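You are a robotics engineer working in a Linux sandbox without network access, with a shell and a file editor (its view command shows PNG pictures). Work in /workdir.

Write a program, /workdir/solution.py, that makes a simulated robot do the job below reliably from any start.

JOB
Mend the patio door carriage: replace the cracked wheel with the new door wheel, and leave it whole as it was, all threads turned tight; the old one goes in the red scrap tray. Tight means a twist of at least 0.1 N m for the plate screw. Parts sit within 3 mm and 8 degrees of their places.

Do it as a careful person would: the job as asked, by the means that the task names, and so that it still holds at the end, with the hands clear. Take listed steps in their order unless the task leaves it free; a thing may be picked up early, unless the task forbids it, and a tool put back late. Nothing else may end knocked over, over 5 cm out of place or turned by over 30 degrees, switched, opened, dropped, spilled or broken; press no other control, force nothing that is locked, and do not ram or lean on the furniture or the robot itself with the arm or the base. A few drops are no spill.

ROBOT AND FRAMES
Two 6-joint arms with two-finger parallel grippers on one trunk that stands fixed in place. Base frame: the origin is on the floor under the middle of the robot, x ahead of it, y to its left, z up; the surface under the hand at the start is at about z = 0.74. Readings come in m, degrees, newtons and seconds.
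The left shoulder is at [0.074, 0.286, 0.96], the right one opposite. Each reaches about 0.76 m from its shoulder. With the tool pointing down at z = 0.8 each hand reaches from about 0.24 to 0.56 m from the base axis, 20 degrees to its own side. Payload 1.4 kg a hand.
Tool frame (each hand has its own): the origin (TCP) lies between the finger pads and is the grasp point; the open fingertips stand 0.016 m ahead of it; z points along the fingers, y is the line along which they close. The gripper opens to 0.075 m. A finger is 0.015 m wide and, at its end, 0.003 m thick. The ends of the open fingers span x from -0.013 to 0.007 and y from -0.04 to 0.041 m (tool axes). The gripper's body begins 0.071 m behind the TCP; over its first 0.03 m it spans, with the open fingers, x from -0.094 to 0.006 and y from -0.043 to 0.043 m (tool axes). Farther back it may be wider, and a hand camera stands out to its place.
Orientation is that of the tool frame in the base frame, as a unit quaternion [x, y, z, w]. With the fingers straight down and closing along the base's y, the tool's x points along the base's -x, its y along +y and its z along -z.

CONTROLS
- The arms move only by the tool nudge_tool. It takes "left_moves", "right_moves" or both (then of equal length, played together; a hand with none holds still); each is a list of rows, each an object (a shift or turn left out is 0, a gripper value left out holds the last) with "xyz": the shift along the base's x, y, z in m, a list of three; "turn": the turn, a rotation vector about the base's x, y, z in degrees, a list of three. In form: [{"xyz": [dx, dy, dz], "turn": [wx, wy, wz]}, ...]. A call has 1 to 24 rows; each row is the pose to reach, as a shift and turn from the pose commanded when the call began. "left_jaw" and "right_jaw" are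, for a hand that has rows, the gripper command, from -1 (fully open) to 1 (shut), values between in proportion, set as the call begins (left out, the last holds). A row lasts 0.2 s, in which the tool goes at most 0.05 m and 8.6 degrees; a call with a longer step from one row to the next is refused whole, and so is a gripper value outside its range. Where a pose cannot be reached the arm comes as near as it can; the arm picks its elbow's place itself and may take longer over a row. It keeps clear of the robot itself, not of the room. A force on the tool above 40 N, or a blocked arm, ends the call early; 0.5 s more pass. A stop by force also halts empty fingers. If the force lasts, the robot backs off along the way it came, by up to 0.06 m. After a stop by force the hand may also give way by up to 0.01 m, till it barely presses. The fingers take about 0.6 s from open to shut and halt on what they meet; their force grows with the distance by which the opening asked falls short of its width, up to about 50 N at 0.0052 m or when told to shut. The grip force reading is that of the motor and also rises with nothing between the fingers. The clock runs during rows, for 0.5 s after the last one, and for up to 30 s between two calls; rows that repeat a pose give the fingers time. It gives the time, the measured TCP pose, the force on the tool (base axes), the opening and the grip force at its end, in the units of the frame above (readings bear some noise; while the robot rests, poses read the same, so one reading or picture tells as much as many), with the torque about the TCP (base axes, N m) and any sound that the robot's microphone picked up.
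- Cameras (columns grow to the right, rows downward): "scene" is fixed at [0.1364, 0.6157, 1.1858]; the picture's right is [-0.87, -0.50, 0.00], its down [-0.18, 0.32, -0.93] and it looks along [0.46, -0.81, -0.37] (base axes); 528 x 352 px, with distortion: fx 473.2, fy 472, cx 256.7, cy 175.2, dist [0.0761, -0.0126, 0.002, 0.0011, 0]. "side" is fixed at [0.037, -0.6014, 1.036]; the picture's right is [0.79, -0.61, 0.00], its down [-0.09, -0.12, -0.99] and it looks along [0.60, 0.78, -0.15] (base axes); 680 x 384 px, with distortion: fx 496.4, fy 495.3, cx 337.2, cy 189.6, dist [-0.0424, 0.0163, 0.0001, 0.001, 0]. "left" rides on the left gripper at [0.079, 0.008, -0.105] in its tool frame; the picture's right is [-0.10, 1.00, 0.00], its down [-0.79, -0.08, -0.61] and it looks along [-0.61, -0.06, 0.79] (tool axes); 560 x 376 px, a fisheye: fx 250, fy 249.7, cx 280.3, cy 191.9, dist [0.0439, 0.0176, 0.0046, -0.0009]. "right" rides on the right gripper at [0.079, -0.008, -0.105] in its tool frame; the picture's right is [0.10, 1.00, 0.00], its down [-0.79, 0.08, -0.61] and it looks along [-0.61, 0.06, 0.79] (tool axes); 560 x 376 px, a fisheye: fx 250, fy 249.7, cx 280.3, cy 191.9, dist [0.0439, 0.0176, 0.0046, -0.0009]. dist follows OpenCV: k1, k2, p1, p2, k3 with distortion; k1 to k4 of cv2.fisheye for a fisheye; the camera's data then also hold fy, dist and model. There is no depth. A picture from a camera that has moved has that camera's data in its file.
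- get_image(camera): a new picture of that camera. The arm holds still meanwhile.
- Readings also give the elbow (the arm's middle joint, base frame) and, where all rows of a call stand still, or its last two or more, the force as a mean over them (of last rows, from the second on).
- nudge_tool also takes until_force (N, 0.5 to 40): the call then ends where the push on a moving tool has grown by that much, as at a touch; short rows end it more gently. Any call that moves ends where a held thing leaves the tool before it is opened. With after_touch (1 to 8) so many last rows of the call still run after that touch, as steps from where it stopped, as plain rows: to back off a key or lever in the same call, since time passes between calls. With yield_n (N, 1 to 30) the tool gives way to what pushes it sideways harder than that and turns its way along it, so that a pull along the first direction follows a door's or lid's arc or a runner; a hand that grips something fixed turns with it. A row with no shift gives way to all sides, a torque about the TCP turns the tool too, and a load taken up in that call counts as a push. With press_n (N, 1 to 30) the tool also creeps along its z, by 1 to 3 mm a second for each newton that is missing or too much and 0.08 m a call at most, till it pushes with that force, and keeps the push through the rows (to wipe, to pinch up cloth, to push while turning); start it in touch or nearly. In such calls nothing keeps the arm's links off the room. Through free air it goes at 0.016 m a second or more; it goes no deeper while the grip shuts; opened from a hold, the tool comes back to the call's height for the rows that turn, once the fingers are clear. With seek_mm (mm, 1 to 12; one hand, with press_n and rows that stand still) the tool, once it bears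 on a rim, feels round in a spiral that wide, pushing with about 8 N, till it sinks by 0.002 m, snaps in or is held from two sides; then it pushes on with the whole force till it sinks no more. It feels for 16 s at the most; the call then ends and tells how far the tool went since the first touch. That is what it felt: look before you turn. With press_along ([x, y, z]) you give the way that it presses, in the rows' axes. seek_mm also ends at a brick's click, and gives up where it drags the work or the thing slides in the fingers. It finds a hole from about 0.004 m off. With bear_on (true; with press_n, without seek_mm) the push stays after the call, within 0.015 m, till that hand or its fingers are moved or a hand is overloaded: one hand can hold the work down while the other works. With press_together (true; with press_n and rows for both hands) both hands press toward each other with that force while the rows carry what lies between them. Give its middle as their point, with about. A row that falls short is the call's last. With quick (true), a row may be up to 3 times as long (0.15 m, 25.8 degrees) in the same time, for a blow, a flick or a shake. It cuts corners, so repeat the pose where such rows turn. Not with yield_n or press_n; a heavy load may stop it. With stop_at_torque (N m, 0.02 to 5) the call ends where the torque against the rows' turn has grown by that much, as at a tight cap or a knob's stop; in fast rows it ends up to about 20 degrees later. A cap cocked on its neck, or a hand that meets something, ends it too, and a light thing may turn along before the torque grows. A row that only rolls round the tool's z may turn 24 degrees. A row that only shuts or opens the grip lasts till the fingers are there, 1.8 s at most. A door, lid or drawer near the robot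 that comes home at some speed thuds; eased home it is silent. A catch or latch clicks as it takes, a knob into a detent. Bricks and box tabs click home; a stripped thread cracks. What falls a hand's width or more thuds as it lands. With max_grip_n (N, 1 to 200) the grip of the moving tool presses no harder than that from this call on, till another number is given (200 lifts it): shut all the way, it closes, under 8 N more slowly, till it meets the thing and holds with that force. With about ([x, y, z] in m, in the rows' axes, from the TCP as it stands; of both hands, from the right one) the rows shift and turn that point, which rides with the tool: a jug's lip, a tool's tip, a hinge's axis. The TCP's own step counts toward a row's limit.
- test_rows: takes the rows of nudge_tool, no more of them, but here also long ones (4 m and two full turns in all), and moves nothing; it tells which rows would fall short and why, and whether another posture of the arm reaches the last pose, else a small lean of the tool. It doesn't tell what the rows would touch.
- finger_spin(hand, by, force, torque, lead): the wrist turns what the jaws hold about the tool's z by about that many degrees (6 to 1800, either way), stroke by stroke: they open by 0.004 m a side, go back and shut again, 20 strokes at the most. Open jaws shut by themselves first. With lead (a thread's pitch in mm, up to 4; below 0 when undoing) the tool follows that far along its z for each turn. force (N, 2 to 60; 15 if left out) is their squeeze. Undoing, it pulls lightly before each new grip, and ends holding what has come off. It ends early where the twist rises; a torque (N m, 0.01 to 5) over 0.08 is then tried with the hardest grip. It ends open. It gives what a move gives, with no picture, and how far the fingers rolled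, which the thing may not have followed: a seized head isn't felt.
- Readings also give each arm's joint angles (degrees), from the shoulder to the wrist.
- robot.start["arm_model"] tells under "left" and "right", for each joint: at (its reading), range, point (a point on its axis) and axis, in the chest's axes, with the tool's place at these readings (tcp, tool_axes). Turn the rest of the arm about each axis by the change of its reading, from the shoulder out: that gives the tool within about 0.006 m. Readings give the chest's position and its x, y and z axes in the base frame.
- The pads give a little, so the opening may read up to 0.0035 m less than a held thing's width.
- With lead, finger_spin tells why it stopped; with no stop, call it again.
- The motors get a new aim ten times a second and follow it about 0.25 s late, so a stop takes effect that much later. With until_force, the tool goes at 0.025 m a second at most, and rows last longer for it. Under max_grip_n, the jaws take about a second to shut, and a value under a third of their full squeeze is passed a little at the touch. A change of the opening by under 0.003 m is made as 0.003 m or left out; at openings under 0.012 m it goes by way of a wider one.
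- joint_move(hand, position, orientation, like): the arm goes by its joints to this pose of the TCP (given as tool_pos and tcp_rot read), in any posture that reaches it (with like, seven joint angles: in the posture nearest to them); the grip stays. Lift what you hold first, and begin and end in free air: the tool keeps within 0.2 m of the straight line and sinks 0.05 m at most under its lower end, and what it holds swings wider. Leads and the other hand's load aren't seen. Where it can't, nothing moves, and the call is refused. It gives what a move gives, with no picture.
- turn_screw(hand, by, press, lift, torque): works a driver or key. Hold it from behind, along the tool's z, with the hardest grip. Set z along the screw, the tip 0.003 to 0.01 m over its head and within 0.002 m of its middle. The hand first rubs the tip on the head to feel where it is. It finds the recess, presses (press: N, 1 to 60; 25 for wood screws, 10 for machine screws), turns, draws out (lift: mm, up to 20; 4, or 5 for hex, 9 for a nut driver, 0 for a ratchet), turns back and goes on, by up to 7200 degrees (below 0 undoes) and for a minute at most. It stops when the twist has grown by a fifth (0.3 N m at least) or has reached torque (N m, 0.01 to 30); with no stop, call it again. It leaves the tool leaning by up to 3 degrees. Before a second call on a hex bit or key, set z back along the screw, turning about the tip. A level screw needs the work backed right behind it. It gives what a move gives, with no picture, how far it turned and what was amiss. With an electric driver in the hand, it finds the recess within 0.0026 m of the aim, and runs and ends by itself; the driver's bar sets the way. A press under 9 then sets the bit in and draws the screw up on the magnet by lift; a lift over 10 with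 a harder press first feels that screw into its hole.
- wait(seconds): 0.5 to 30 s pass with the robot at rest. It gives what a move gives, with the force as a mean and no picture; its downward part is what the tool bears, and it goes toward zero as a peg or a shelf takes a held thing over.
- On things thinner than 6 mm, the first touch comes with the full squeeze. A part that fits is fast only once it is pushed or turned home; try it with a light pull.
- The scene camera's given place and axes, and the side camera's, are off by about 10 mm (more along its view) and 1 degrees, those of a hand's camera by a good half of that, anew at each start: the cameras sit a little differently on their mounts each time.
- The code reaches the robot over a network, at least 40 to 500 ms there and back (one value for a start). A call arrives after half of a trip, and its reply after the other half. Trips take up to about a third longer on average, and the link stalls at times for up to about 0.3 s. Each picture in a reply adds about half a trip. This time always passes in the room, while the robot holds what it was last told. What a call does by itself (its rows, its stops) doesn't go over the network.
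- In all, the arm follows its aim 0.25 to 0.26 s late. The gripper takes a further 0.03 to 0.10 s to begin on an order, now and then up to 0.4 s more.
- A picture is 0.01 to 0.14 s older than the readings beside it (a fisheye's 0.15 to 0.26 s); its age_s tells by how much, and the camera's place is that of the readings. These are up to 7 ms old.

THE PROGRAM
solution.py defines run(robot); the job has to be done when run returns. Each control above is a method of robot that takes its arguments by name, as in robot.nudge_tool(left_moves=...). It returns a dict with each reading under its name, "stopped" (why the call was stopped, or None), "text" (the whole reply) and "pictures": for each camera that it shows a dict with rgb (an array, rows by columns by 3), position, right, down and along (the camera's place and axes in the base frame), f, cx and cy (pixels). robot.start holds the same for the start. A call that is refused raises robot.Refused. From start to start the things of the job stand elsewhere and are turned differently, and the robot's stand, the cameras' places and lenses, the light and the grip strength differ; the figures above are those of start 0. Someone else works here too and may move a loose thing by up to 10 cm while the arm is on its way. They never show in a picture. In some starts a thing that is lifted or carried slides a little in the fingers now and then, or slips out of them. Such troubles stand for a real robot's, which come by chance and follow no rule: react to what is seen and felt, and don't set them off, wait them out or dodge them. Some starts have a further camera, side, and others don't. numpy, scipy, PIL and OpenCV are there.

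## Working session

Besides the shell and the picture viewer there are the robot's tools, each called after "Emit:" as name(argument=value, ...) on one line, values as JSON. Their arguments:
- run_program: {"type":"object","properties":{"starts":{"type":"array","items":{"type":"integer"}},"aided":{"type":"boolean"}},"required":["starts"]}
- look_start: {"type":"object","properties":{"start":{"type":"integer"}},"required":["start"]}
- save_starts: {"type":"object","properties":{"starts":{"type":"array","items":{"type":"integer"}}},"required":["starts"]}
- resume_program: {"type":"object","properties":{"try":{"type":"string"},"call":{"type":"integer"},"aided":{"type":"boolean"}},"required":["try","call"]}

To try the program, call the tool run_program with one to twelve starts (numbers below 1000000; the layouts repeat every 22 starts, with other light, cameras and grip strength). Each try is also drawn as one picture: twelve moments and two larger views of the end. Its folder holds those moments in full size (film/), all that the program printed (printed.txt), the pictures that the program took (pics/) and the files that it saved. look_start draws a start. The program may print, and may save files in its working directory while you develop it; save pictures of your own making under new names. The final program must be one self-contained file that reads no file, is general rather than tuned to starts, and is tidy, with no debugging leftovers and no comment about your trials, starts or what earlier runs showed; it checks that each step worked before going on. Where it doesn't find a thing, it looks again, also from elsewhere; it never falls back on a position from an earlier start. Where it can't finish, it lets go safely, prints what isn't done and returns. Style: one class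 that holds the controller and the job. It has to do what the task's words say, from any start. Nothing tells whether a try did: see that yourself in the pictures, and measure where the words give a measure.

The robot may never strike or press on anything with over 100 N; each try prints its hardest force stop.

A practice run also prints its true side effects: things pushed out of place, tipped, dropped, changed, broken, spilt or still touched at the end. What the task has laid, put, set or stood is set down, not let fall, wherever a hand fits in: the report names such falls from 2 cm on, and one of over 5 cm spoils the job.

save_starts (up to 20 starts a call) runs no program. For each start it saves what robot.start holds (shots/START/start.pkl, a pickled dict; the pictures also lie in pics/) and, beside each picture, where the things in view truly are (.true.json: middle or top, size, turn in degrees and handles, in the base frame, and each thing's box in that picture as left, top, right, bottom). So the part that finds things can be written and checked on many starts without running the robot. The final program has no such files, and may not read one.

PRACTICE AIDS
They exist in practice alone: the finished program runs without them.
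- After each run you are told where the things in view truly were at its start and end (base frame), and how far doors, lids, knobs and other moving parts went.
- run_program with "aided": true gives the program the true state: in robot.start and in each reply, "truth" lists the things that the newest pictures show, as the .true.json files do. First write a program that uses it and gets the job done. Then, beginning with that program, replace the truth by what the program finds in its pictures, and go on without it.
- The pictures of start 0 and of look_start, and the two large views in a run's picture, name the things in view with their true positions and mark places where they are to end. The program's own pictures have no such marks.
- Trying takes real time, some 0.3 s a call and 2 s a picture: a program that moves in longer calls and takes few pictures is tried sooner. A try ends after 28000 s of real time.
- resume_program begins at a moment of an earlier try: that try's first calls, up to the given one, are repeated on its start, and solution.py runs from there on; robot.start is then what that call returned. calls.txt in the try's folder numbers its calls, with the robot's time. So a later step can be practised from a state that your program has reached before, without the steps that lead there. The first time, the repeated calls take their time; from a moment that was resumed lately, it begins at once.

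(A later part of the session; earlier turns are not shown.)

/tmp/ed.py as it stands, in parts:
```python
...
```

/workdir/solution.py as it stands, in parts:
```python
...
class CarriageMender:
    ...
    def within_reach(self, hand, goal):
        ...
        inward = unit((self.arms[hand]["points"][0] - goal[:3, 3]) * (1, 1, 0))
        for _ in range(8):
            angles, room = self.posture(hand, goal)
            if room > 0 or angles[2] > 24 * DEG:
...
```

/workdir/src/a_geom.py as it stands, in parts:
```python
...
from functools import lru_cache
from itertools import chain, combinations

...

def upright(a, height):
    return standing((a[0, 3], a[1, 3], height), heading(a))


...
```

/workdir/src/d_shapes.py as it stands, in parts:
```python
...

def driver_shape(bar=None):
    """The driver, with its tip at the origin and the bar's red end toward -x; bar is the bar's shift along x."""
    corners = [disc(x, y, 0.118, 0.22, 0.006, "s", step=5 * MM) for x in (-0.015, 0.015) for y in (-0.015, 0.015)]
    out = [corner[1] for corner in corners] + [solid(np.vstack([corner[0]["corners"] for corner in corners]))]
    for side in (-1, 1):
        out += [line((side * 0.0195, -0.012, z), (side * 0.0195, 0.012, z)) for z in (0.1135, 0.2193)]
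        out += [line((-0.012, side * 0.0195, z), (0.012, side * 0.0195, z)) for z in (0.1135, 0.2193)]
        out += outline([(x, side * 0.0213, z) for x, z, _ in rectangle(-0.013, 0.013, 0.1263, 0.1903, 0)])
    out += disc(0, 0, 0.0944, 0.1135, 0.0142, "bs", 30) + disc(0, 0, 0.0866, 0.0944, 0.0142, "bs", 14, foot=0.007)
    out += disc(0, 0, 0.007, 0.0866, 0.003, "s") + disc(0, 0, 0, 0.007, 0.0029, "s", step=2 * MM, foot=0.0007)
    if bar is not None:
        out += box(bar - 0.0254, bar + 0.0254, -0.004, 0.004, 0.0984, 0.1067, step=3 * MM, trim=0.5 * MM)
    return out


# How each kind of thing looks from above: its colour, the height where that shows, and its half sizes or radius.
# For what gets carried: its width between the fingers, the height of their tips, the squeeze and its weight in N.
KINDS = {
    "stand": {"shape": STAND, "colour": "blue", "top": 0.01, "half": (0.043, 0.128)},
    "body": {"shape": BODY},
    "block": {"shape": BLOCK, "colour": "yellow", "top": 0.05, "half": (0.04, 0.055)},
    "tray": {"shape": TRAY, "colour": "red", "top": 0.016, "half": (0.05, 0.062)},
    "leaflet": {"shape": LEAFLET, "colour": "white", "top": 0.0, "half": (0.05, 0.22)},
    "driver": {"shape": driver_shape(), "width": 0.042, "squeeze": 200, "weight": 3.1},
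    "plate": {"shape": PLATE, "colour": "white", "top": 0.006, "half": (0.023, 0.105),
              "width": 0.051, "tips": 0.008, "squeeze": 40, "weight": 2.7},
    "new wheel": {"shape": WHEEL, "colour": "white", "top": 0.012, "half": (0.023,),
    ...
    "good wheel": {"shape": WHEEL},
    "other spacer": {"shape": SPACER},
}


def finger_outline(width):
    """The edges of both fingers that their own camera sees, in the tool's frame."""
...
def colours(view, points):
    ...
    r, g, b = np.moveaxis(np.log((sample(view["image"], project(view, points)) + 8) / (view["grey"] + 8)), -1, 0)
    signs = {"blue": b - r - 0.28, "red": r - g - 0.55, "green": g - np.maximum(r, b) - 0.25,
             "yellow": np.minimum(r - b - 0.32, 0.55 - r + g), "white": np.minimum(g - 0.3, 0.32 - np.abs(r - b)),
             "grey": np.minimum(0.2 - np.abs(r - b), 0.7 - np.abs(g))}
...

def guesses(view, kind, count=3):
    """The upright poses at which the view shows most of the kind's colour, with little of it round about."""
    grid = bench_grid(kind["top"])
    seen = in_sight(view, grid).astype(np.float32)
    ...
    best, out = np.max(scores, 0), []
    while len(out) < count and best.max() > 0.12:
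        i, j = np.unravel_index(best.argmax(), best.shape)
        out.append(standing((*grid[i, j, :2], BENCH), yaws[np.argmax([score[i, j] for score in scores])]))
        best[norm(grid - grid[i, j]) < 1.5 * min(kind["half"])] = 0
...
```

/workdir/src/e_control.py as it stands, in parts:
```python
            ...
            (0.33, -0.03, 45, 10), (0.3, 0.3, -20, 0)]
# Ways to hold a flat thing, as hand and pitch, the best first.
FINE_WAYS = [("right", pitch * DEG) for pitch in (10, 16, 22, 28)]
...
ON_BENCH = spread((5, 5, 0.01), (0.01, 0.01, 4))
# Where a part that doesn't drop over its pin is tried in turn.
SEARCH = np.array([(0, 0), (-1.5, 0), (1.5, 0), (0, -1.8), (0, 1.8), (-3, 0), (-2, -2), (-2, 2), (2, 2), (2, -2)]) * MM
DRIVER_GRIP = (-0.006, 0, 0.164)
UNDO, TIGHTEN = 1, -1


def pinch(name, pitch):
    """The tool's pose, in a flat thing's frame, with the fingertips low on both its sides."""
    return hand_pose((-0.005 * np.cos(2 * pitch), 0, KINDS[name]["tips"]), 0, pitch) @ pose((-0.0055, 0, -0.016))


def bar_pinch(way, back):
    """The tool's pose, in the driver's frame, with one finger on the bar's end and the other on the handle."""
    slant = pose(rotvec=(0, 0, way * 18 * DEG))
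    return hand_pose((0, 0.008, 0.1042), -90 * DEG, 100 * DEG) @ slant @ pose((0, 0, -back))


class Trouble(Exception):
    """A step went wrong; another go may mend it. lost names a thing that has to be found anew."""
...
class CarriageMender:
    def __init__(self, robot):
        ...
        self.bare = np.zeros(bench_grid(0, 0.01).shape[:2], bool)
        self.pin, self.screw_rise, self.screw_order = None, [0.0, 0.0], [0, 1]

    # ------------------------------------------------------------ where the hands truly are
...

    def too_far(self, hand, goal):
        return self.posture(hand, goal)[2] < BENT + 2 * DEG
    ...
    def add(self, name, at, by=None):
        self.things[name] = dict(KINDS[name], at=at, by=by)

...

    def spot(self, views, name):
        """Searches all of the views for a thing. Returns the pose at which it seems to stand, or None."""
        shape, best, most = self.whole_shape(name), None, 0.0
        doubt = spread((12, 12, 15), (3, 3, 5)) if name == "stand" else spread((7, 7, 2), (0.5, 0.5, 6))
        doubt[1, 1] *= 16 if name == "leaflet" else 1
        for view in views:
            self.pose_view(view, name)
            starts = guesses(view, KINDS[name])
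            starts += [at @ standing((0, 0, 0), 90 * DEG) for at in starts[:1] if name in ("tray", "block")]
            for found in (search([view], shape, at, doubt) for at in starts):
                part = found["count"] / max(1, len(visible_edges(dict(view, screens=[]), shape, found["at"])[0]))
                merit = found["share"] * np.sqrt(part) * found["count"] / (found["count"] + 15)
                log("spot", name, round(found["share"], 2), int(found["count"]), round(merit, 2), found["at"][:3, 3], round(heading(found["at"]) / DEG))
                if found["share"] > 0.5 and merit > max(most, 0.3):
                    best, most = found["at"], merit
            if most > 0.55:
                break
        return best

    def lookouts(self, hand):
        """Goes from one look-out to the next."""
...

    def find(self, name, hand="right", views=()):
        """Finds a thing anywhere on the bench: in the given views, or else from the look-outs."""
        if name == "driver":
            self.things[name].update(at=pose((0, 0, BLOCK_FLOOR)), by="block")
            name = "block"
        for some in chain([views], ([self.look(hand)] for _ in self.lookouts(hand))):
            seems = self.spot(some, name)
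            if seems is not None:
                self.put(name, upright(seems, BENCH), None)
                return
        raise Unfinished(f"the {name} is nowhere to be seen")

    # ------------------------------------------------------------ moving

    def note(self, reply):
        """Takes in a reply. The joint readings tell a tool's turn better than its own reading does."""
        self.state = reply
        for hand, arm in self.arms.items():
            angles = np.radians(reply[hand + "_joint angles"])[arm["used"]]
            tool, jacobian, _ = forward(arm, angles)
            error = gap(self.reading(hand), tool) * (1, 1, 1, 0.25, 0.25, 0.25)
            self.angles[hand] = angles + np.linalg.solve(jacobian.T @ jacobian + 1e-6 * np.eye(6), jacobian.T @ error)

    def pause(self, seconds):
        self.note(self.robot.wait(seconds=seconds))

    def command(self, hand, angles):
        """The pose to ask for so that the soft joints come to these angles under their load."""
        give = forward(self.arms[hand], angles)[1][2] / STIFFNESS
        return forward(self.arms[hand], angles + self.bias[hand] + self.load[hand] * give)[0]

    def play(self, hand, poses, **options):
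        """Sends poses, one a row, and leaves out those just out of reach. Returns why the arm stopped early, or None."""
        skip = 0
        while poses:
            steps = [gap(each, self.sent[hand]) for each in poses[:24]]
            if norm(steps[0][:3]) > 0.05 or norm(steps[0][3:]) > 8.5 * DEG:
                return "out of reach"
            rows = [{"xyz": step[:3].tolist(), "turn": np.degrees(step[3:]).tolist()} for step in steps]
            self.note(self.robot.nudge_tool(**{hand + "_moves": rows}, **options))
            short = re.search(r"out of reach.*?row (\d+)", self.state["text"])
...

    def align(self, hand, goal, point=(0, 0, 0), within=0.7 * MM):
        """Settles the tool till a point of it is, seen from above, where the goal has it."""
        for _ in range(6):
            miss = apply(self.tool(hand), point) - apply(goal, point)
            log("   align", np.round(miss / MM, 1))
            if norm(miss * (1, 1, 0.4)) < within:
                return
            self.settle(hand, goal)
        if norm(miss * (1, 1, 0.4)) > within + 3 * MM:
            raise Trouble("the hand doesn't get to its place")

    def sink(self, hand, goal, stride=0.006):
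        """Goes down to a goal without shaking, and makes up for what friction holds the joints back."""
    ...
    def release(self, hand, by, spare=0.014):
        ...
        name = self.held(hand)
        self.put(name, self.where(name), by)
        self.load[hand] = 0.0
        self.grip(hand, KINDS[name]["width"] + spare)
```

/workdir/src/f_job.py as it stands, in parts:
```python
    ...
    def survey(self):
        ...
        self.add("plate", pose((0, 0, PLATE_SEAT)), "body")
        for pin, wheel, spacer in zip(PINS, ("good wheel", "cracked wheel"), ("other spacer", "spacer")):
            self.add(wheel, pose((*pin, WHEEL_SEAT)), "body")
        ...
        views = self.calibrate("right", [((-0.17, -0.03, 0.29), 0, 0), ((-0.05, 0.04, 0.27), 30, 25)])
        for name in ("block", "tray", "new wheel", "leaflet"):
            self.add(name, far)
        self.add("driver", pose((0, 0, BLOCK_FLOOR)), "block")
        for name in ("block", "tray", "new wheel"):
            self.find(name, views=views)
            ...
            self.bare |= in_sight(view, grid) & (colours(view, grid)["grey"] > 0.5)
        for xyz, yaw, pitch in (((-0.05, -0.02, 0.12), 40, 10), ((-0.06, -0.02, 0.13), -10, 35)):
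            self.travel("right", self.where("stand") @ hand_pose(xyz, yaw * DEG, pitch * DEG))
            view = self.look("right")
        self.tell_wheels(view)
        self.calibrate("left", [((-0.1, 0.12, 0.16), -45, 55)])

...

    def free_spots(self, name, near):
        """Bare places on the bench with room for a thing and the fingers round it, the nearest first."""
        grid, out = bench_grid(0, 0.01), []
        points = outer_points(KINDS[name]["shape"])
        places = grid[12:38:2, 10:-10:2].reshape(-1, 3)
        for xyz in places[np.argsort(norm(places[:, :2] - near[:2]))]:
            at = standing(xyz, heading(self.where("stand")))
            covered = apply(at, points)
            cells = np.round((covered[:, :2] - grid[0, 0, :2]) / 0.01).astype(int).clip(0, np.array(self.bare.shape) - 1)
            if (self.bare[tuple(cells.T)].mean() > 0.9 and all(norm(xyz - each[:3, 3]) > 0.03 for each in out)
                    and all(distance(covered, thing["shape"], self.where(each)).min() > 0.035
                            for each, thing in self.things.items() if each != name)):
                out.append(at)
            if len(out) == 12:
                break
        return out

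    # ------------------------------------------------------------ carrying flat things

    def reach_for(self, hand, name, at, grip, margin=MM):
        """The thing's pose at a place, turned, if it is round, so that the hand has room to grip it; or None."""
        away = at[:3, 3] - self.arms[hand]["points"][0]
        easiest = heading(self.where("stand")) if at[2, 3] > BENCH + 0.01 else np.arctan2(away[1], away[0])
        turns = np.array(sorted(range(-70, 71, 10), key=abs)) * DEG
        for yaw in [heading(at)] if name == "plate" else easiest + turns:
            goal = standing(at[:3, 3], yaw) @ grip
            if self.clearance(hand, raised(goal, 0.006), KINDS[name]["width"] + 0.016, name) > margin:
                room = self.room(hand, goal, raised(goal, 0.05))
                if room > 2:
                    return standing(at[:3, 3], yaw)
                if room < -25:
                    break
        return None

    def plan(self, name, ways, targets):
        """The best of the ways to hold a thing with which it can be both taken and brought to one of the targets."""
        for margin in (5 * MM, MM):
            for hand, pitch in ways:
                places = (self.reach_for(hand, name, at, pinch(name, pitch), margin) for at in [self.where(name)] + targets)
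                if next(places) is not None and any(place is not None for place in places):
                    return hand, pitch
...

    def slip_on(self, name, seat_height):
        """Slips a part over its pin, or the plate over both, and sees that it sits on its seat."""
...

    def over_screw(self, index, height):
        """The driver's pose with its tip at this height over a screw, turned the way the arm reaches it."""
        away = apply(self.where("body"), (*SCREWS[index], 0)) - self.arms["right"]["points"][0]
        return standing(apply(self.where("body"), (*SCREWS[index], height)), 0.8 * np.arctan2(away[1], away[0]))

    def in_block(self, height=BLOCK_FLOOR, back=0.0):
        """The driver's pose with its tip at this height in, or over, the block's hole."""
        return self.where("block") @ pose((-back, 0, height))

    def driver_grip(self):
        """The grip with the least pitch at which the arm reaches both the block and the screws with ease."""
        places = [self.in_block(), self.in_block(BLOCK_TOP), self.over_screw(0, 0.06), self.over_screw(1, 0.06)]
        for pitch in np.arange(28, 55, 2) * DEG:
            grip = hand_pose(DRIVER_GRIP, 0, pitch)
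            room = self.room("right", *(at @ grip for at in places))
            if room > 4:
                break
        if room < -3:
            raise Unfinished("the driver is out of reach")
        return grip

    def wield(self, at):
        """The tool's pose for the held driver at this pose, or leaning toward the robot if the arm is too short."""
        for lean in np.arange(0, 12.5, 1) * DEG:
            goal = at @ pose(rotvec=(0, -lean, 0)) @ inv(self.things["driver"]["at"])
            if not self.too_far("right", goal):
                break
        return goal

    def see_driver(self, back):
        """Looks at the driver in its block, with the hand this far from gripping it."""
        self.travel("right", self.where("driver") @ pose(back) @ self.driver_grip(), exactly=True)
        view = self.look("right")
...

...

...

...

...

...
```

```bash
cd /workdir && python3 - <<'EOP'
exec(open('/workdir/tools/ed.py').read())
# ---- shapes
between('d_shapes.py','def driver_shape','# How each kind','''def driver_shape(bar=None):
    """The driver with its tip at the origin. Where it is known which way the bar is set, that and the pads show too."""
    corners = [disc(x, y, 0.118, 0.22, 0.006, "s", step=5 * MM) for x in (-0.015, 0.015) for y in (-0.015, 0.015)]
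    out = [corner[1] for corner in corners] + [solid(np.vstack([corner[0]["corners"] for corner in corners]))]
    for side in (-1, 1):
        out += [line((side * 0.0195, -0.012, z), (side * 0.0195, 0.012, z)) for z in (0.1135, 0.2193)]
        out += [line((-0.012, side * 0.0195, z), (0.012, side * 0.0195, z)) for z in (0.1135, 0.2193)]
    out += disc(0, 0, 0.0944, 0.1135, 0.0142, "bs", 30) + disc(0, 0, 0.0866, 0.0944, 0.0142, "bs", 14, foot=0.007)
    out += disc(0, 0, 0.007, 0.0866, 0.003, "s") + disc(0, 0, 0, 0.007, 0.0029, "s", step=2 * MM, foot=0.0007)
    if bar is not None:
        shift = bar * BAR_TRAVEL
        out += box(shift - 0.0254, shift + 0.0254, -0.004, 0.004, 0.0984, 0.1067, step=3 * MM, trim=0.5 * MM)
        for y in (-0.0213, 0.0213):
            out += outline([(x, y, z) for x, z, _ in rectangle(-0.013, 0.013, 0.1263, 0.1903, 0)])
    return out


def turned(*yaws):
    return [standing((0, 0, 0), yaw * DEG) for yaw in yaws]


# The driver on its side, with the handle over the origin.
LYING = pose((0.166, 0, 0.021), (0, -90 * DEG, 0)) @ turned(180)[0]
ON_BENCH = spread((5, 5, 0.01), (0.01, 0.01, 4))

''')
between('d_shapes.py','# How each kind','    "plate": {"shape"','''# How each kind of thing looks from above: its colour, the height where that shows, its half sizes or radius,
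# the ways it may lie under that outline, and how rough a first guess and a later one are.
# For what gets carried: its width between the fingers, the height of their tips, the squeeze and its weight in N.
USUAL = {"lies": turned(0), "rough": spread((7, 7, 2), (0.5, 0.5, 6)), "doubt": ON_BENCH}
KINDS = {
    "stand": {"shape": STAND, "colour": "blue", "top": 0.01, "half": (0.043, 0.128),
              "rough": spread((12, 12, 15), (3, 3, 5))},
    "body": {"shape": BODY},
    "block": {"shape": BLOCK, "colour": "yellow", "top": 0.05, "half": (0.04, 0.055),
              "lies": turned(*range(-60, 91, 30))},
    "tray": {"shape": TRAY, "colour": "red", "top": 0.016, "half": (0.05, 0.062), "lies": turned(*range(-60, 91, 30))},
    "leaflet": {"shape": LEAFLET, "colour": "white", "top": 0.0, "half": (0.05, 0.22),
                "rough": spread((7, 28, 2), (0.5, 0.5, 6))},
    "driver": {"shape": driver_shape(), "colour": "deep blue", "top": 0.03, "half": (0.028, 0.057),
               "lies": [turn @ LYING for turn in turned(90, -90)], "rough": spread(8, (7, 7, 6)),
               "doubt": spread(4, 2.5), "width": 0.042, "squeeze": 200, "weight": 3.1},
''')
sub('d_shapes.py','''    "other spacer": {"shape": SPACER},
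}
''','''    "other spacer": {"shape": SPACER},
}
KINDS = {name: {**USUAL, **kind} for name, kind in KINDS.items()}
SEATS = {"cracked wheel": WHEEL_SEAT, "new wheel": WHEEL_SEAT, "spacer": SPACER_SEAT, "plate": PLATE_SEAT}
''')
sub('d_shapes.py','''    signs = {"blue": b - r - 0.28, "red": r - g - 0.55, "green": g - np.maximum(r, b) - 0.25,
''','''    signs = {"blue": b - r - 0.28, "deep blue": b - r - 1.1, "red": r - g - 0.55, "green": g - np.maximum(r, b) - 0.25,
''')
sub('d_shapes.py','def guesses(view, kind, count=3):','def guesses(view, kind, level=0.0):')
sub('d_shapes.py','grid = bench_grid(kind["top"])','grid = bench_grid(level + kind["top"])')
sub('d_shapes.py','len(out) < count and','len(out) < 3 and')
sub('d_shapes.py','(*grid[i, j, :2], BENCH)','(*grid[i, j, :2], BENCH + level)')
# ---- control
between('e_control.py','# Ways to hold a flat','# Where a part','''# Close poses from which the carriage is inspected: place in its frame, yaw and pitch.
CLOSE_LOOKS = [((-0.05, -0.02, 0.12), 40, 10), ((-0.06, -0.02, 0.13), -10, 35)]
# Ways to hold a thing, as hand and pitch, the best first: for fitting a part, for merely moving it,
# for standing a fallen driver up, and for merely moving that.
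FINE_WAYS = [("right", pitch) for pitch in (10, 16, 22, 28)]
ALL_WAYS = [(hand, pitch) for pitch in (14, 24, 32, 38, 44, 50, 56) for hand in ("right", "left")]
RIGHTING_WAYS = [("right", pitch) for pitch in (54, 48, 60, 66)]
LYING_WAYS = [(hand, way * pitch) for pitch in (90, 105, 75, 120, 60, 132) for hand in ("right", "left") for way in (1, -1)]
''')
between('e_control.py','DRIVER_GRIP =','def bar_pinch','''UNDO, TIGHTEN = 1, -1


def pinch(name, pitch):
    """The tool's pose in a thing's frame, at a pitch in degrees: low on both sides of a part, or on the driver's handle.

    A pitch below 0 takes the handle with the hand rolled over.
    """
    if name == "driver":
        return hand_pose((-0.006, 0, 0.164), np.pi * (pitch < 0), pitch * DEG)
    tips = (-0.005 * np.cos(2 * pitch * DEG), 0, KINDS[name]["tips"])
    return hand_pose(tips, 0, pitch * DEG) @ pose((-0.0055, 0, -0.016))


''')
sub('e_control.py','''        self.pin, self.screw_rise, self.screw_order = None, [0.0, 0.0], [0, 1]
''','''        self.used_spots, self.pin, self.bar = [], None, None
        self.screw_rise, self.screw_order = [0.0, 0.0], [0, 1]
''')
between('e_control.py','    def spot(self','    def lookouts','''    def spot(self, views, name):
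        """Searches all of the views for a thing. Returns the pose at which it seems to stand, or None."""
        kind, shape, best, most = KINDS[name], self.whole_shape(name), None, 0.0
        for view in views:
            self.pose_view(view, name)
            for guess, lie in product(guesses(view, kind), kind["lies"]):
                found = search([view], shape, guess @ lie, kind["rough"], guess[:3, 3])
                part = found["count"] / max(1, len(visible_edges(dict(view, screens=[]), shape, found["at"])[0]))
                merit = found["share"] * np.sqrt(part) * found["count"] / (found["count"] + 15)
                log("spot", name, round(found["share"], 2), int(found["count"]), round(merit, 2), found["at"][:3, 3], round(heading(found["at"]) / DEG))
                if found["share"] > 0.55 and merit > max(most, 0.3):
                    best, most = found["at"], merit
            if most > 0.55:
                break
        return best

''')
between('e_control.py','    def find(self','    # ------------------------------------------------------------ moving','''    def find(self, name, hand="right", views=()):
        """Finds a thing anywhere on the bench: in the given views, or else from the look-outs."""
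        for some in chain([views], ([self.look(hand)] for _ in self.lookouts(hand))):
            seems = self.spot(some, name)
            if seems is not None:
                self.put(name, seems if name == "driver" else upright(seems, BENCH), None)
                return
        raise Unfinished(f"the {name} is nowhere to be seen")

    def inspect(self):
        """Close views of the carriage from two sides."""
        self.make_way("right")
        views = []
        for xyz, yaw, pitch in CLOSE_LOOKS:
            self.travel("right", self.within_reach("right", self.where("stand") @ hand_pose(xyz, yaw * DEG, pitch * DEG)))
            views.append(self.look("right"))
        return views

    def home(self, name):
        """A part's seat in the carriage's frame."""
        return pose((*((0, 0) if name == "plate" else self.pin), SEATS[name]))

    def find_on_carriage(self, name):
        """Tells whether a part has come to rest on its seat, or anywhere else on the carriage."""
        views, shape, seat = self.inspect(), KINDS[name]["shape"], self.where("body") @ self.home(name)
        for view in views:
            self.pose_view(view, name)
        twins = [self.where(each) for each, thing in self.things.items() if each != name and thing["shape"] is shape]
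        fits = [search(views, shape, seat, spread(1.5, 1.5))]
        fits += [search(views, shape, guess, spread((8, 8, 12), (9, 9, 6)))
                 for view in views for guess in guesses(view, KINDS[name], 0.025)]
        log("on carriage", [(round(each["share"], 2), int(each["count"]), fmt(gap(each["at"], seat))) for each in fits])
        fits = [each for each in fits if each["share"] > 0.5 and each["count"] > 20
                and all(norm(gap(each["at"], twin)[:3]) > 0.008 for twin in twins)]
        if not fits:
            return False
        at = max(fits, key=lambda each: each["share"] * np.sqrt(each["count"]))["at"]
        if norm(gap(at, seat)[:3]) < 2 * MM:
            self.put(name, seat, "body")
        else:
            self.put(name, at, "stand" if at[2, 3] > BENCH + 0.006 else None)
        return True

    def find_in_block(self):
        """Tells whether the driver has dropped back into its hole."""
        self.travel("right", self.in_block(back=0.13) @ self.driver_grip())
        handle = apply(self.in_block(), [(0, 0, z) for z in np.linspace(0.12, 0.21, 10)])
        there = colours(self.look("right"), handle)["deep blue"].mean() > 0.25
        if there:
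            self.put("driver", self.in_block(), "block")
        return there

    def find_again(self, name):
        """Finds a thing that was moved or has fallen, beginning with where it may have got caught."""
        below = np.array([(*self.where(name)[:2, 3], BENCH)])
        near = {each: distance(below, KINDS[each]["shape"], self.where(each))[0] < 0.06 for each in ("stand", "block")}
        self.put(name, self.where(name), None)
        if name == "driver":
            self.note_bar(None)
        if not (name in SEATS and near["stand"] and self.find_on_carriage(name)
                or name == "driver" and near["block"] and self.find_in_block()):
            self.find(name, "left" if self.held("left") else "right")

''')
sub('a_geom.py','import chain, combinations','import chain, combinations, product')
sub('a_geom.py','''def upright(a, height):
    return standing((a[0, 3], a[1, 3], height), heading(a))
''','''def wrap(angle, period):
    return (angle + period / 2) % period - period / 2


def upright(a, height):
    """The pose stood straight at this height, with whichever of its two long sides is nearer to the robot in front."""
    return standing((a[0, 3], a[1, 3], height), wrap(heading(a), np.pi))
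''')
between('e_control.py','    def align(self','    def sink(self','''    def align(self, hand, goal, point=(0, 0, 0), within=0.7 * MM):
        """Settles the tool till a point of it is, seen from above, where the goal has it. Tells whether it had to move."""
        for count in range(7):
            miss = norm((apply(self.tool(hand), point) - apply(goal, point)) * (1, 1, 0.4))
            log("   align", np.round((apply(self.tool(hand), point) - apply(goal, point)) / MM, 1))
            if miss < within + max(0, count - 3) * 0.8 * MM:
                return count > 0
            self.settle(hand, goal)
        raise Trouble("the hand doesn't get to its place")

''')
sub('e_control.py','''        self.put(name, self.where(name), by)
        self.load[hand] = 0.0
''','''        self.put(name, self.where(name), by)
        self.things[name]["way"] = None
        self.load[hand] = 0.0
''')
sub('e_control.py','dict(KINDS[name], at=at, by=by)','dict(KINDS[name], at=at, by=by, way=None)')
# ---- job
sub('f_job.py','''        for xyz, yaw, pitch in (((-0.05, -0.02, 0.12), 40, 10), ((-0.06, -0.02, 0.13), -10, 35)):
            self.travel("right", self.where("stand") @ hand_pose(xyz, yaw * DEG, pitch * DEG))
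            view = self.look("right")
        self.tell_wheels(view)
''','''        self.tell_wheels(self.inspect()[-1])
''')
between('f_job.py','    def free_spots','    def slip_on','''    def free_spots(self, name, near):
        """Bare places on the bench with room for a thing and the fingers round it, the nearest first."""
        grid, out, taken = bench_grid(0, 0.01), [], list(self.used_spots)
        points = outer_points(KINDS[name]["shape"])
        places = grid[12:38:2, 10:-10:2].reshape(-1, 3)
        for xyz in places[np.argsort(norm(places[:, :2] - near[:2]))]:
            if any(norm((xyz - each)[:2]) < 0.03 for each in taken):
                continue
            for at in (standing(xyz, heading(self.where("stand"))) @ lie for lie in KINDS[name]["lies"]):
                covered = apply(at, points)
                cells = np.round((covered - grid[0, 0])[:, :2] / 0.01).astype(int).clip(0, np.array(self.bare.shape) - 1)
                if self.bare[tuple(cells.T)].mean() > 0.9 and all(
                        distance(covered, thing["shape"], self.where(each)).min() > 0.035
                        for each, thing in self.things.items() if each != name):
                    out.append(at)
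                    taken.append(xyz)
            if len(out) >= 16 * len(KINDS[name]["lies"]):
                break
        return out

    # ------------------------------------------------------------ carrying things

    def reach_for(self, hand, name, at, grip, margin):
        """The thing's pose at a place, turned, if it is round, so that the hand has room to grip it; or None."""
        places = [at]
        if len(KINDS[name]["half"]) == 1:
            easiest = heading(self.where("stand")) if at[2, 3] > BENCH + 0.01 else self.bearing(hand, at)
            places = [standing(at[:3, 3], easiest + turn * DEG) for turn in sorted(range(-70, 71, 10), key=abs)]
        for place in places:
            if self.clearance(hand, raised(place @ grip, 0.006), KINDS[name]["width"] + 0.016, name) > margin:
                room = self.room(hand, place @ grip, raised(place @ grip, 0.05))
                if room > 400 * margin:
                    return place
                if room < -25:
                    break
        return None

    def plan(self, name, ways, start, targets):
        """The best of the ways to hold a thing with which it can be both taken and brought to one of the targets."""
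        for margin, (hand, pitch) in product(MARGINS, ways):
            places = (self.reach_for(hand, name, at, pinch(name, pitch), margin) for at in [start] + targets)
            if next(places) is not None and any(place is not None for place in places):
                return hand, pitch
        return None

    def best_place(self, name, way, targets):
        """The first of the targets at which the hand has ample room, or else just enough."""
        places = (self.reach_for(way[0], name, at, pinch(name, way[1]), margin) for margin, at in product(MARGINS, targets))
        return next((place for place in places if place is not None), None)

    def take(self, name, way):
        hand, kind, grip, seated = way[0], KINDS[name], pinch(name, way[1]), self.things[name]["by"] == "body"
        self.make_way(hand)
        self.grip(hand, kind["width"] + 0.016)
        hover = 0.04 if name == "driver" else 0.022
        for height in (0.05, hover + 0.002, None):
            place = self.best_place(name, way, [self.where(name)])
            if place is None:
                raise Trouble(f"there is no room to grip the {name}")
            if height:
                self.travel(hand, raised(place @ grip, height), exactly=True)
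                view = self.look(hand)
                if seated:
                    self.find_body(view)
                elif not self.sight(view, name, kind["doubt"]):
                    raise Trouble(f"the {name} is not where it was", name)
        goal = place @ grip
        self.align(hand, raised(goal, hover), (0, 0, 0.016), 1.2 * MM)
        self.sink(hand, goal)
        log_truth(self, "at the " + name, fmt(gap(self.tool(hand), goal)))
        if abs(self.grip(hand, 0, kind["squeeze"]) - kind["width"]) > 3.5 * MM:
            self.grip(hand, kind["width"] + 0.016)
            raise Trouble(f"the fingers missed the {name}", name)
        slip = gap(inv(self.tool(hand)) @ goal, np.eye(4)) * (1, 0, 1, 0, 1, 0)
        self.things[name].update(at=moved(np.eye(4), slip) @ inv(grip), by=hand, way=way)
        rise = max(0.025, BENCH + PIN_TOP + 0.015 - place[2, 3]) if place[2, 3] > BENCH + 0.01 else 0.025
        self.move(hand, goal, raised(goal, rise), stride=0.007, load=kind["weight"])
        log_truth(self, "lifted " + name, fmt(gap(self.tool(hand), raised(goal, rise))))
        self.find_held(self.look(hand))

    def carry(self, name, ways, targets):
        """Takes a thing up, and returns a target that the hand can bring it to.

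        Where no one grip will do for both ends, the thing is laid down in front of the robot and taken anew.
        """
        thing = self.things[name]
        for _ in range(2):
            way = None if thing["way"] else self.plan(name, ways, self.where(name), targets)
            log("plan", name, way)
            if way:
                self.take(name, way)
            place = self.best_place(name, thing["way"], targets) if thing["way"] in ways else None
            if place is not None:
                return place
            spots = self.free_spots(name, np.array([0.37, -0.25] if name == "driver" else [0.39, 0.02]))
            self.lay_aside(name, [spot for spot in spots if self.plan(name, ways, spot, targets)])
        raise Unfinished(f"the {name} can't be brought to its place")

    def lay(self, name, place, on=None):
        """Sets a held thing down, on the bench or in the tray, and sees that it lies there."""
        thing = self.things[name]
        hand = thing["by"]
        self.travel(hand, raised(place, 0.04) @ inv(thing["at"]), exactly=True)
        view = self.look(hand)
        self.find_held(view)
        if on:
            inside = inv(self.where(on)) @ place
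            if not self.sight(view, on, ON_BENCH):
                raise Trouble(f"the {on} is not where it was", on)
            place = self.where(on) @ inside
        goal = place @ inv(thing["at"])
        self.align(hand, raised(goal, 0.035), within=2.5 * MM)
        self.sink(hand, goal, 0.008)
        self.move(hand, raised(goal, -0.002), load=0.0)
        log_truth(self, "laid " + name, fmt(gap(self.tool(hand), goal)))
        self.release(hand, on)
        self.put(name, pose(gap(self.tool(hand), goal)[:3] * (1, 1, 0)) @ place, on)
        self.move(hand, raised(goal, 0.05), stride=0.012)
        if not self.sight(self.look(hand), name, thing["doubt"]):
            raise Trouble(f"the {name} doesn't lie where it was put", name)

    def lay_aside(self, name, spots, ways=()):
        """Lays a thing on one of these spots of the bench."""
        way = self.things[name]["way"]
        if not way:
            plans = (self.plan(name, some, self.where(name), spots)
                     for some in (ways, LYING_WAYS if name == "driver" else ALL_WAYS))
            way = next(filter(None, plans), None)
            log("plan aside", name, way, len(spots))
            if way:
                self.take(name, way)
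        place = self.best_place(name, way, spots) if way else None
        if place is None:
            raise Unfinished(f"the {name} can't be brought within reach")
        self.used_spots.append((place @ inv(LYING) if name == "driver" else place)[:3, 3])
        self.lay(name, place)

    def take_off(self, name, offset):
        """Takes a part off the carriage and lays it near this place in the carriage's frame."""
        if self.things[name]["by"] is not None:
            self.lay_aside(name, self.free_spots(name, apply(self.where("stand"), offset)), FINE_WAYS)

    def scrap(self, name):
        inside = apply(inv(self.where("tray")), self.where(name)[:3, 3])
        if self.things[name]["way"] or (np.abs(inside) > (0.03, 0.042, 0.012)).any():
            places = [self.where("tray") @ pose((0, y, TRAY_FLOOR)) for y in (0, -0.015, 0.015)]
            self.lay(name, self.carry(name, ALL_WAYS, places), "tray")

''')
between('f_job.py','    def slip_on','    def over_screw','''    def seat_goal(self, name, turn, height, aside=(0, 0)):
        """The tool's pose for a held part at this height over the carriage's base, above its seat or a little aside."""
        return self.where("body") @ standing((*(self.home(name)[:2, 3] + aside), height), turn) @ inv(self.things[name]["at"])

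    def on_carriage(self, name):
        """A thing's place in the carriage's frame."""
        return (inv(self.where("body")) @ self.where(name))[:3, 3]

    def find_pin(self, name, turn):
        """Lowers a held part lightly, here and there round its pin, till it drops over that."""
        weight, drift = KINDS[name]["weight"], np.zeros(2)
        for count, aside in enumerate(SEARCH):
            if count:
                self.move("right", self.seat_goal(name, turn, PIN_TOP + 0.007, aside - drift), stride=0.004,
                          load=weight, wiggle=0.6)
            for push in (0, 0.6):
                self.move("right", self.seat_goal(name, turn, PIN_TOP - 0.003, aside - drift), stride=0.003,
                          load=weight - push, wiggle=0.6)
                log_truth(self, "seeking")
                if self.on_carriage(name)[2] < PIN_TOP - 0.0025:
                    return
            drift += 0.6 * ((self.on_carriage(name) - self.home(name)[:3, 3])[:2] - aside)
        raise Trouble(f"the {name} doesn't find the pin")

    def slip_on(self, name):
        """Slips a part over its pin, or the plate over both, and sees that it sits on its seat."""
        thing, seat = self.things[name], SEATS[name]
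        if thing["by"] == "body":
            return
        turn = heading(self.carry(name, FINE_WAYS, [self.where("body") @ self.home(name)])) - heading(self.where("body"))
        self.travel("right", self.seat_goal(name, turn, PIN_TOP + 0.022), exactly=True)
        for hover in (0.012, 0.005):
            view = self.look("right")
            self.find_body(view)
            self.find_held(view)
            self.align("right", self.seat_goal(name, turn, PIN_TOP + hover), thing["at"][:3, 3], hover / 6)
        log_truth(self, "over the pin")
        self.find_pin(name, turn)
        for push, wiggle in ((1.5, 0), (3, 0.3), (6, 0.4), (12, 0.4)):
            self.move("right", self.seat_goal(name, turn, seat), stride=0.005, load=thing["weight"] - push, wiggle=wiggle)
            log_truth(self, "pushed", self.state["right_wrist_force"])
            if self.on_carriage(name)[2] < seat + 0.7 * MM:
                break
        if self.on_carriage(name)[2] > seat + 2.5 * MM:
            raise Trouble(f"the {name} doesn't go down over the pin")
        goal = self.seat_goal(name, turn, seat)
        self.move("right", goal, load=0.0)
        self.release("right", "body", 0.012)
        thing["at"] = self.home(name)
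        self.move("right", raised(goal, 0.05), stride=0.008)
        view = self.look("right")
        self.find_body(view)
        seen = self.refine([view], name, spread(1.0, 1.0))
        log_truth(self, "seated " + name, fmt(gap(thing["at"], self.home(name))))
        if not seen or norm(gap(thing["at"], self.home(name))[:3]) > 2 * MM:
            raise Trouble(f"the {name} doesn't sit on its seat", name)
        thing["at"] = self.home(name)

    # ------------------------------------------------------------ the driver

''')
sub('e_control.py','''# Where a part that doesn't''','''# The room wanted round the hand, ample or just enough.
MARGINS = (5 * MM, 1 * MM)
# Where a part that doesn't''')
sub('e_control.py','''    def too_far(self''','''    def bearing(self, hand, at):
        """The direction in which a place lies from the hand's shoulder."""
        away = at[:3, 3] - self.arms[hand]["points"][0]
        return np.arctan2(away[1], away[0])

    def too_far(self''')
between('f_job.py','    def over_screw','    def side_pose','''    def over_screw(self, index, height):
        """The driver's pose with its tip at this height over a screw, turned the way the arm reaches it."""
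        at = self.where("body") @ pose((*SCREWS[index], height))
        return standing(at[:3, 3], 0.8 * self.bearing("right", at))

    def in_block(self, height=BLOCK_FLOOR, back=0.0):
        """The driver's pose with its tip at this height in, or over, the block's hole."""
        return self.where("block") @ pose((-back, 0, height))

    def driver_grip(self):
        """The grip with the least pitch at which the arm reaches both the block and the screws with ease."""
        places = [self.in_block(), self.in_block(BLOCK_TOP), self.over_screw(0, 0.06), self.over_screw(1, 0.06)]
        rooms = {pitch: self.room("right", *(at @ pinch("driver", pitch) for at in places)) for pitch in range(28, 57, 2)}
        pitch = max(rooms, key=lambda each: min(rooms[each], 4))
        if rooms[pitch] < -3:
            raise Unfinished("the driver is out of reach")
        return pinch("driver", pitch)

    def wield(self, at):
        """The tool's pose for the held driver at this pose, or leaning toward the robot if the arm is too short."""
        for lean in range(13):
            goal = at @ pose(rotvec=(0, -lean * DEG, 0)) @ inv(self.things["driver"]["at"])
            if not self.too_far("right", goal):
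                break
        return goal

    def note_bar(self, way):
        self.bar, self.things["driver"]["shape"] = way, driver_shape(way)

    def see_driver(self, back, up):
        """Looks at the driver in its block, from this far behind and above the grip. The bar's red end marks its front."""
        driver = self.things["driver"]
        self.travel("right", self.in_block(BLOCK_FLOOR + up, back) @ self.driver_grip(), exactly=True)
        view = self.look("right")
        if not self.sight(view, "block", ON_BENCH):
            raise Trouble("the block is not where it was", "block")
        if not self.refine([view], "driver", spread((1, 1, 0.3), (0.7, 0.7, 3)), widen=(1, 3)):
            raise Trouble("the driver is not seen in its block", "driver")
        turns, ends = turned(0, 90, 180, -90), [[(side * x, 0, 0.101) for x in (0.017, 0.02, 0.024)] for side in (-1, 1)]
        shown = [colours(view, apply(self.where("driver") @ turn, ends)) for turn in turns]
        merits = [each["red"][0].mean() + each["green"][1].mean() for each in shown]
        log("faces", np.round(merits, 2))
        driver["at"] = driver["at"] @ turns[np.argmax(merits + np.array([0.25, 0, 0, 0]))]

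    def turn_driver(self):
        """Turns the driver in its block by one stroke toward the way that the block faces."""
        driver, middle = self.things["driver"], self.bearing("right", self.where("block"))

        def goal(yaw, pitch):
            return standing(self.where("driver")[:3, 3], middle + yaw) @ pinch("driver", pitch)

        wanted = -heading(driver["at"])
        slack = 10 * DEG * np.sign(wanted)
        faces = wrap(heading(self.where("driver")) - middle + slack, 90 * DEG) - slack
        start, end = np.clip([faces, faces + wanted], -45 * DEG, 45 * DEG)
        pitch = max(range(36, 91, 6), key=lambda each: min(self.room("right", goal(start, each), goal(end, each)), 4))
        log("turn driver", np.degrees([wanted, faces, start, end]), pitch)
        self.travel("right", goal(start, pitch) @ pose((0, 0, -0.06)), exactly=True)
        if not self.sight(self.look("right"), "driver"):
            raise Trouble("the driver is not seen in its block")
        self.settle("right", goal(start, pitch), wiggle=0.6)
        self.grip("right", 0, 15)
        self.move("right", *(goal(yaw, pitch) for yaw in np.linspace(start, end, 7)))
        self.grip("right", OPEN)
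        self.move("right", goal(end, pitch) @ pose((0, 0, -0.06)))
        driver["at"] = standing((0, 0, BLOCK_FLOOR), middle + end - faces + heading(self.where("driver")) - middle - heading(self.where("block")))

    def take_driver(self):
        if self.held("right") == "driver" and not self.things["driver"]["way"]:
            return
        self.stow_driver()
        self.see_driver(0.055, 0.02)
        goal = self.where("driver") @ self.driver_grip()
        self.settle("right", goal, wiggle=0.6)
        if abs(self.grip("right", 0) - KINDS["driver"]["width"]) > 3 * MM:
            self.grip("right", OPEN)
            self.move("right", goal @ pose((0, 0, -0.06)))
            raise Trouble("the fingers missed the driver")
        self.put("driver", self.where("driver"), "right")
        clear = self.wield(raised(self.where("driver"), BLOCK_TOP + 0.012))
        self.move("right", self.tool("right"), clear, stride=0.012, load=KINDS["driver"]["weight"])
        log_truth(self, "lifted driver")

''')
sub('f_job.py','''standing((0, 0, BLOCK_FLOOR), middle + end - faces + heading(self.where("driver")) - middle - heading(self.where("block")))''','''standing((0, 0, BLOCK_FLOOR), end - faces - wanted)''')
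between('f_job.py','    def stow_driver','    def bar_shows','''    def steer(self, work, at, within):
        """Brings the held driver to a pose in the frame of the work, till both hands' cameras see its tip there."""
        for _ in range(4):
            self.watch_driver(work)
            goal = self.wield(self.where(work) @ at)
            if not self.align("right", goal, self.things["driver"]["at"][:3, 3], within):
                return

    def insert_driver(self):
        """Stands the held driver in its block."""
        self.make_way("right")
        self.travel("right", self.in_block(BLOCK_TOP + 0.02, 0.07) @ self.driver_grip(), exactly=True)
        view = self.look("right")
        self.find_held(view)
        if not self.sight(view, "block", ON_BENCH):
            raise Trouble("the block is not where it was", "block")
        self.travel("right", self.wield(self.in_block(BLOCK_TOP + 0.016)), exactly=True)
        self.steer("block", pose((0, 0, BLOCK_TOP + 0.007)), 1.5 * MM)
        self.move("right", self.wield(self.in_block(BLOCK_TOP - 0.016)), stride=0.006)
        tip = self.watch_driver("block")
        log("in the block", np.round(tip / MM, 1))
        if tip[2] > BLOCK_TOP - 0.006 or norm(tip[:2]) > 0.007:
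            raise Trouble("the driver doesn't go into its hole")
        self.make_way("right")
        self.move("right", self.wield(self.in_block(BLOCK_FLOOR + 0.002)), stride=0.012)
        self.move("right", self.wield(self.in_block()), load=0.0)
        self.release("right", "block", OPEN)
        self.things["driver"]["at"] = standing((0, 0, BLOCK_FLOOR), heading(self.things["driver"]["at"]))
        self.move("right", self.tool("right") @ pose((0, 0, -0.05)))

    def stow_driver(self):
        """Sees to it that the driver stands in its block, facing the robot, even if it has fallen."""
        driver = self.things["driver"]
        if driver["by"] is None or driver["way"]:
            self.carry("driver", RIGHTING_WAYS, [self.in_block(BLOCK_TOP)])
        if driver["by"] == "right":
            self.insert_driver()
        self.make_way("right")
        self.grip("right", OPEN)
        for _ in range(5):
            self.see_driver(0.1, 0.035)
            log_truth(self, "stowed", round(heading(driver["at"]) / DEG))
            if abs(heading(driver["at"])) < 15 * DEG:
                return
            self.turn_driver()
        raise Trouble("the driver doesn't turn in its block")

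''')
sub('f_job.py','''        self.take_driver()
        driver = self.things["driver"]
        shown = standing((0.43, -0.03, 1.03), 20 * DEG) @ pose(rotvec=(25 * DEG, 0, 0)) @ pose((0, 0, -DRIVER_GRIP[2]))
''','''        driver = self.things["driver"]
        shown = standing((0.43, -0.03, 1.03), 20 * DEG) @ pose(rotvec=(25 * DEG, 0, 0)) @ pose((0, 0, -0.164))
''')
sub('f_job.py','''        in_hand, driver["shape"] = driver["at"], driver_shape()
''','''        in_hand = driver["at"]
        self.note_bar(None)
''')
sub('f_job.py','''                    driver["shape"] = driver_shape(way * BAR_TRAVEL)
''','''                    self.note_bar(way)
''')
sub('f_job.py','''        return (inv(self.where("body")) @ self.where("driver"))[:3, 3] - (*SCREWS''','''        return self.on_carriage("driver") - (*SCREWS''')
between('f_job.py','''        for within in (1.2 * MM, 0.8 * MM):''','''        log_truth(self, "over the screw")''','''        self.steer("body", inv(self.where("body")) @ self.over_screw(index, HEAD_TOP - RECESS + rise + 0.0065), 1.0 * MM)
''')
sub('f_job.py','''        self.take_driver()
        for index in list(self.screw_order):''','''        self.take_driver()
        if self.bar != way:
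            self.set_bar(way)
        for index in list(self.screw_order):''')
sub('f_job.py','''                        self.find(trouble.lost, "left" if self.held("left") else "right")
''','''                        self.find_again(trouble.lost)
''')
sub('f_job.py','for _ in range(6):\n            try:','for _ in range(8):\n            try:')
sub('f_job.py','''                ("set the driver to undo", self.set_bar, UNDO),
''','')
sub('f_job.py','''                ("set the driver to tighten", self.set_bar, TIGHTEN),
''','')
sub('f_job.py',', "new wheel", WHEEL_SEAT)',', "new wheel")')
sub('f_job.py',', "spacer", SPACER_SEAT)',', "spacer")')
sub('f_job.py',', "plate", PLATE_SEAT)',', "plate")')
sub('f_job.py','''(self.lay_aside, name, self.where(name)[:3, 3]))''','''
                         (self.lay_aside, name, self.free_spots(name, self.where(name)[:3, 3])))''')
EOP
sed -i 's/if name == "driver" else $/if name == "driver" else/' src/f_job.py
sed -i "s/    m.__dict__.setdefault('screw_rise',\[0.0,0.0\])/    m.__dict__.setdefault('used_spots',[])/" tools/debug_tail.py
python3 - <<'EOP'
s=open('/workdir/tools/dev.py').read()
s=s.replace("m.things={n:dict(KINDS[n],**t) for n,t in m.things.items()}; return m","m.things={n:{**KINDS[n],'way':None,**t} for n,t in m.things.items()}; m.__dict__.setdefault('used_spots',[]); return m")
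open('/workdir/tools/dev.py','w').write(s)
EOP
cat > /tmp/t.py <<'EOP'
exec(open('/workdir/tools/dev.py').read())
def log(*a): pass
m=ck('runs/028_start4/ck_01.pkl')
n='new wheel'
print(m.where(n)[:3,3],m.where('leaflet')[:3,3],heading(m.where('leaflet'))/DEG)
m.put('plate',standing((0.42,-0.22,BENCH)),None)
for p in (38,44,50,56,62):
    print(p,[(t,round(m.clearance('right',raised(standing(m.where(n)[:3,3],(7+t)*DEG)@pinch(n,p),0.006),0.059,n)/MM),round(m.room('right',standing(m.where(n)[:3,3],(7+t)*DEG)@pinch(n,p)),1),round(m.room('right',raised(standing(m.where(n)[:3,3],(7+t)*DEG)@pinch(n,p),0.05)),1)) for t in (-20,-10,0,10,20)])
EOP
python3 /tmp/t.py | sed 's/np.float64//g'
```

```text
[ 0.6957 -0.2122  0.74  ] [ 0.8225 -0.1135  0.74  ] -5.344962711870693
38 [(-20, -1, (-0.3), (-3.4)), (-10, 0, (2.7), (0.5)), (0, -1, (3.7), (1.6)), (10, -3, (3.0), (0.8)), (20, -1, (0.3), (-2.6))]
44 [(-20, -10, (8.8), (7.7)), (-10, -10, (10.9), (9.9)), (0, -10, (11.6), (10.7)), (10, -10, (11.1), (10.1)), (20, -12, (9.2), (8.1))]
50 [(-20, -13, (14.5), (14.0)), (-10, -10, (16.4), (16.0)), (0, -13, (17.0), (16.7)), (10, -13, (16.5), (16.1)), (20, -18, (14.8), (14.3))]
56 [(-20, -14, (18.7), (18.7)), (-10, -11, (20.5), (20.6)), (0, -14, (21.1), (21.2)), (10, -14, (20.6), (20.7)), (20, -15, (19.0), (19.0))]
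62 [(-20, -27, (21.8), (22.3)), (-10, -27, (23.6), (24.1)), (0, -27, (24.2), (24.8)), (10, -27, (23.7), (24.3)), (20, -27, (22.1), (22.6))]
```

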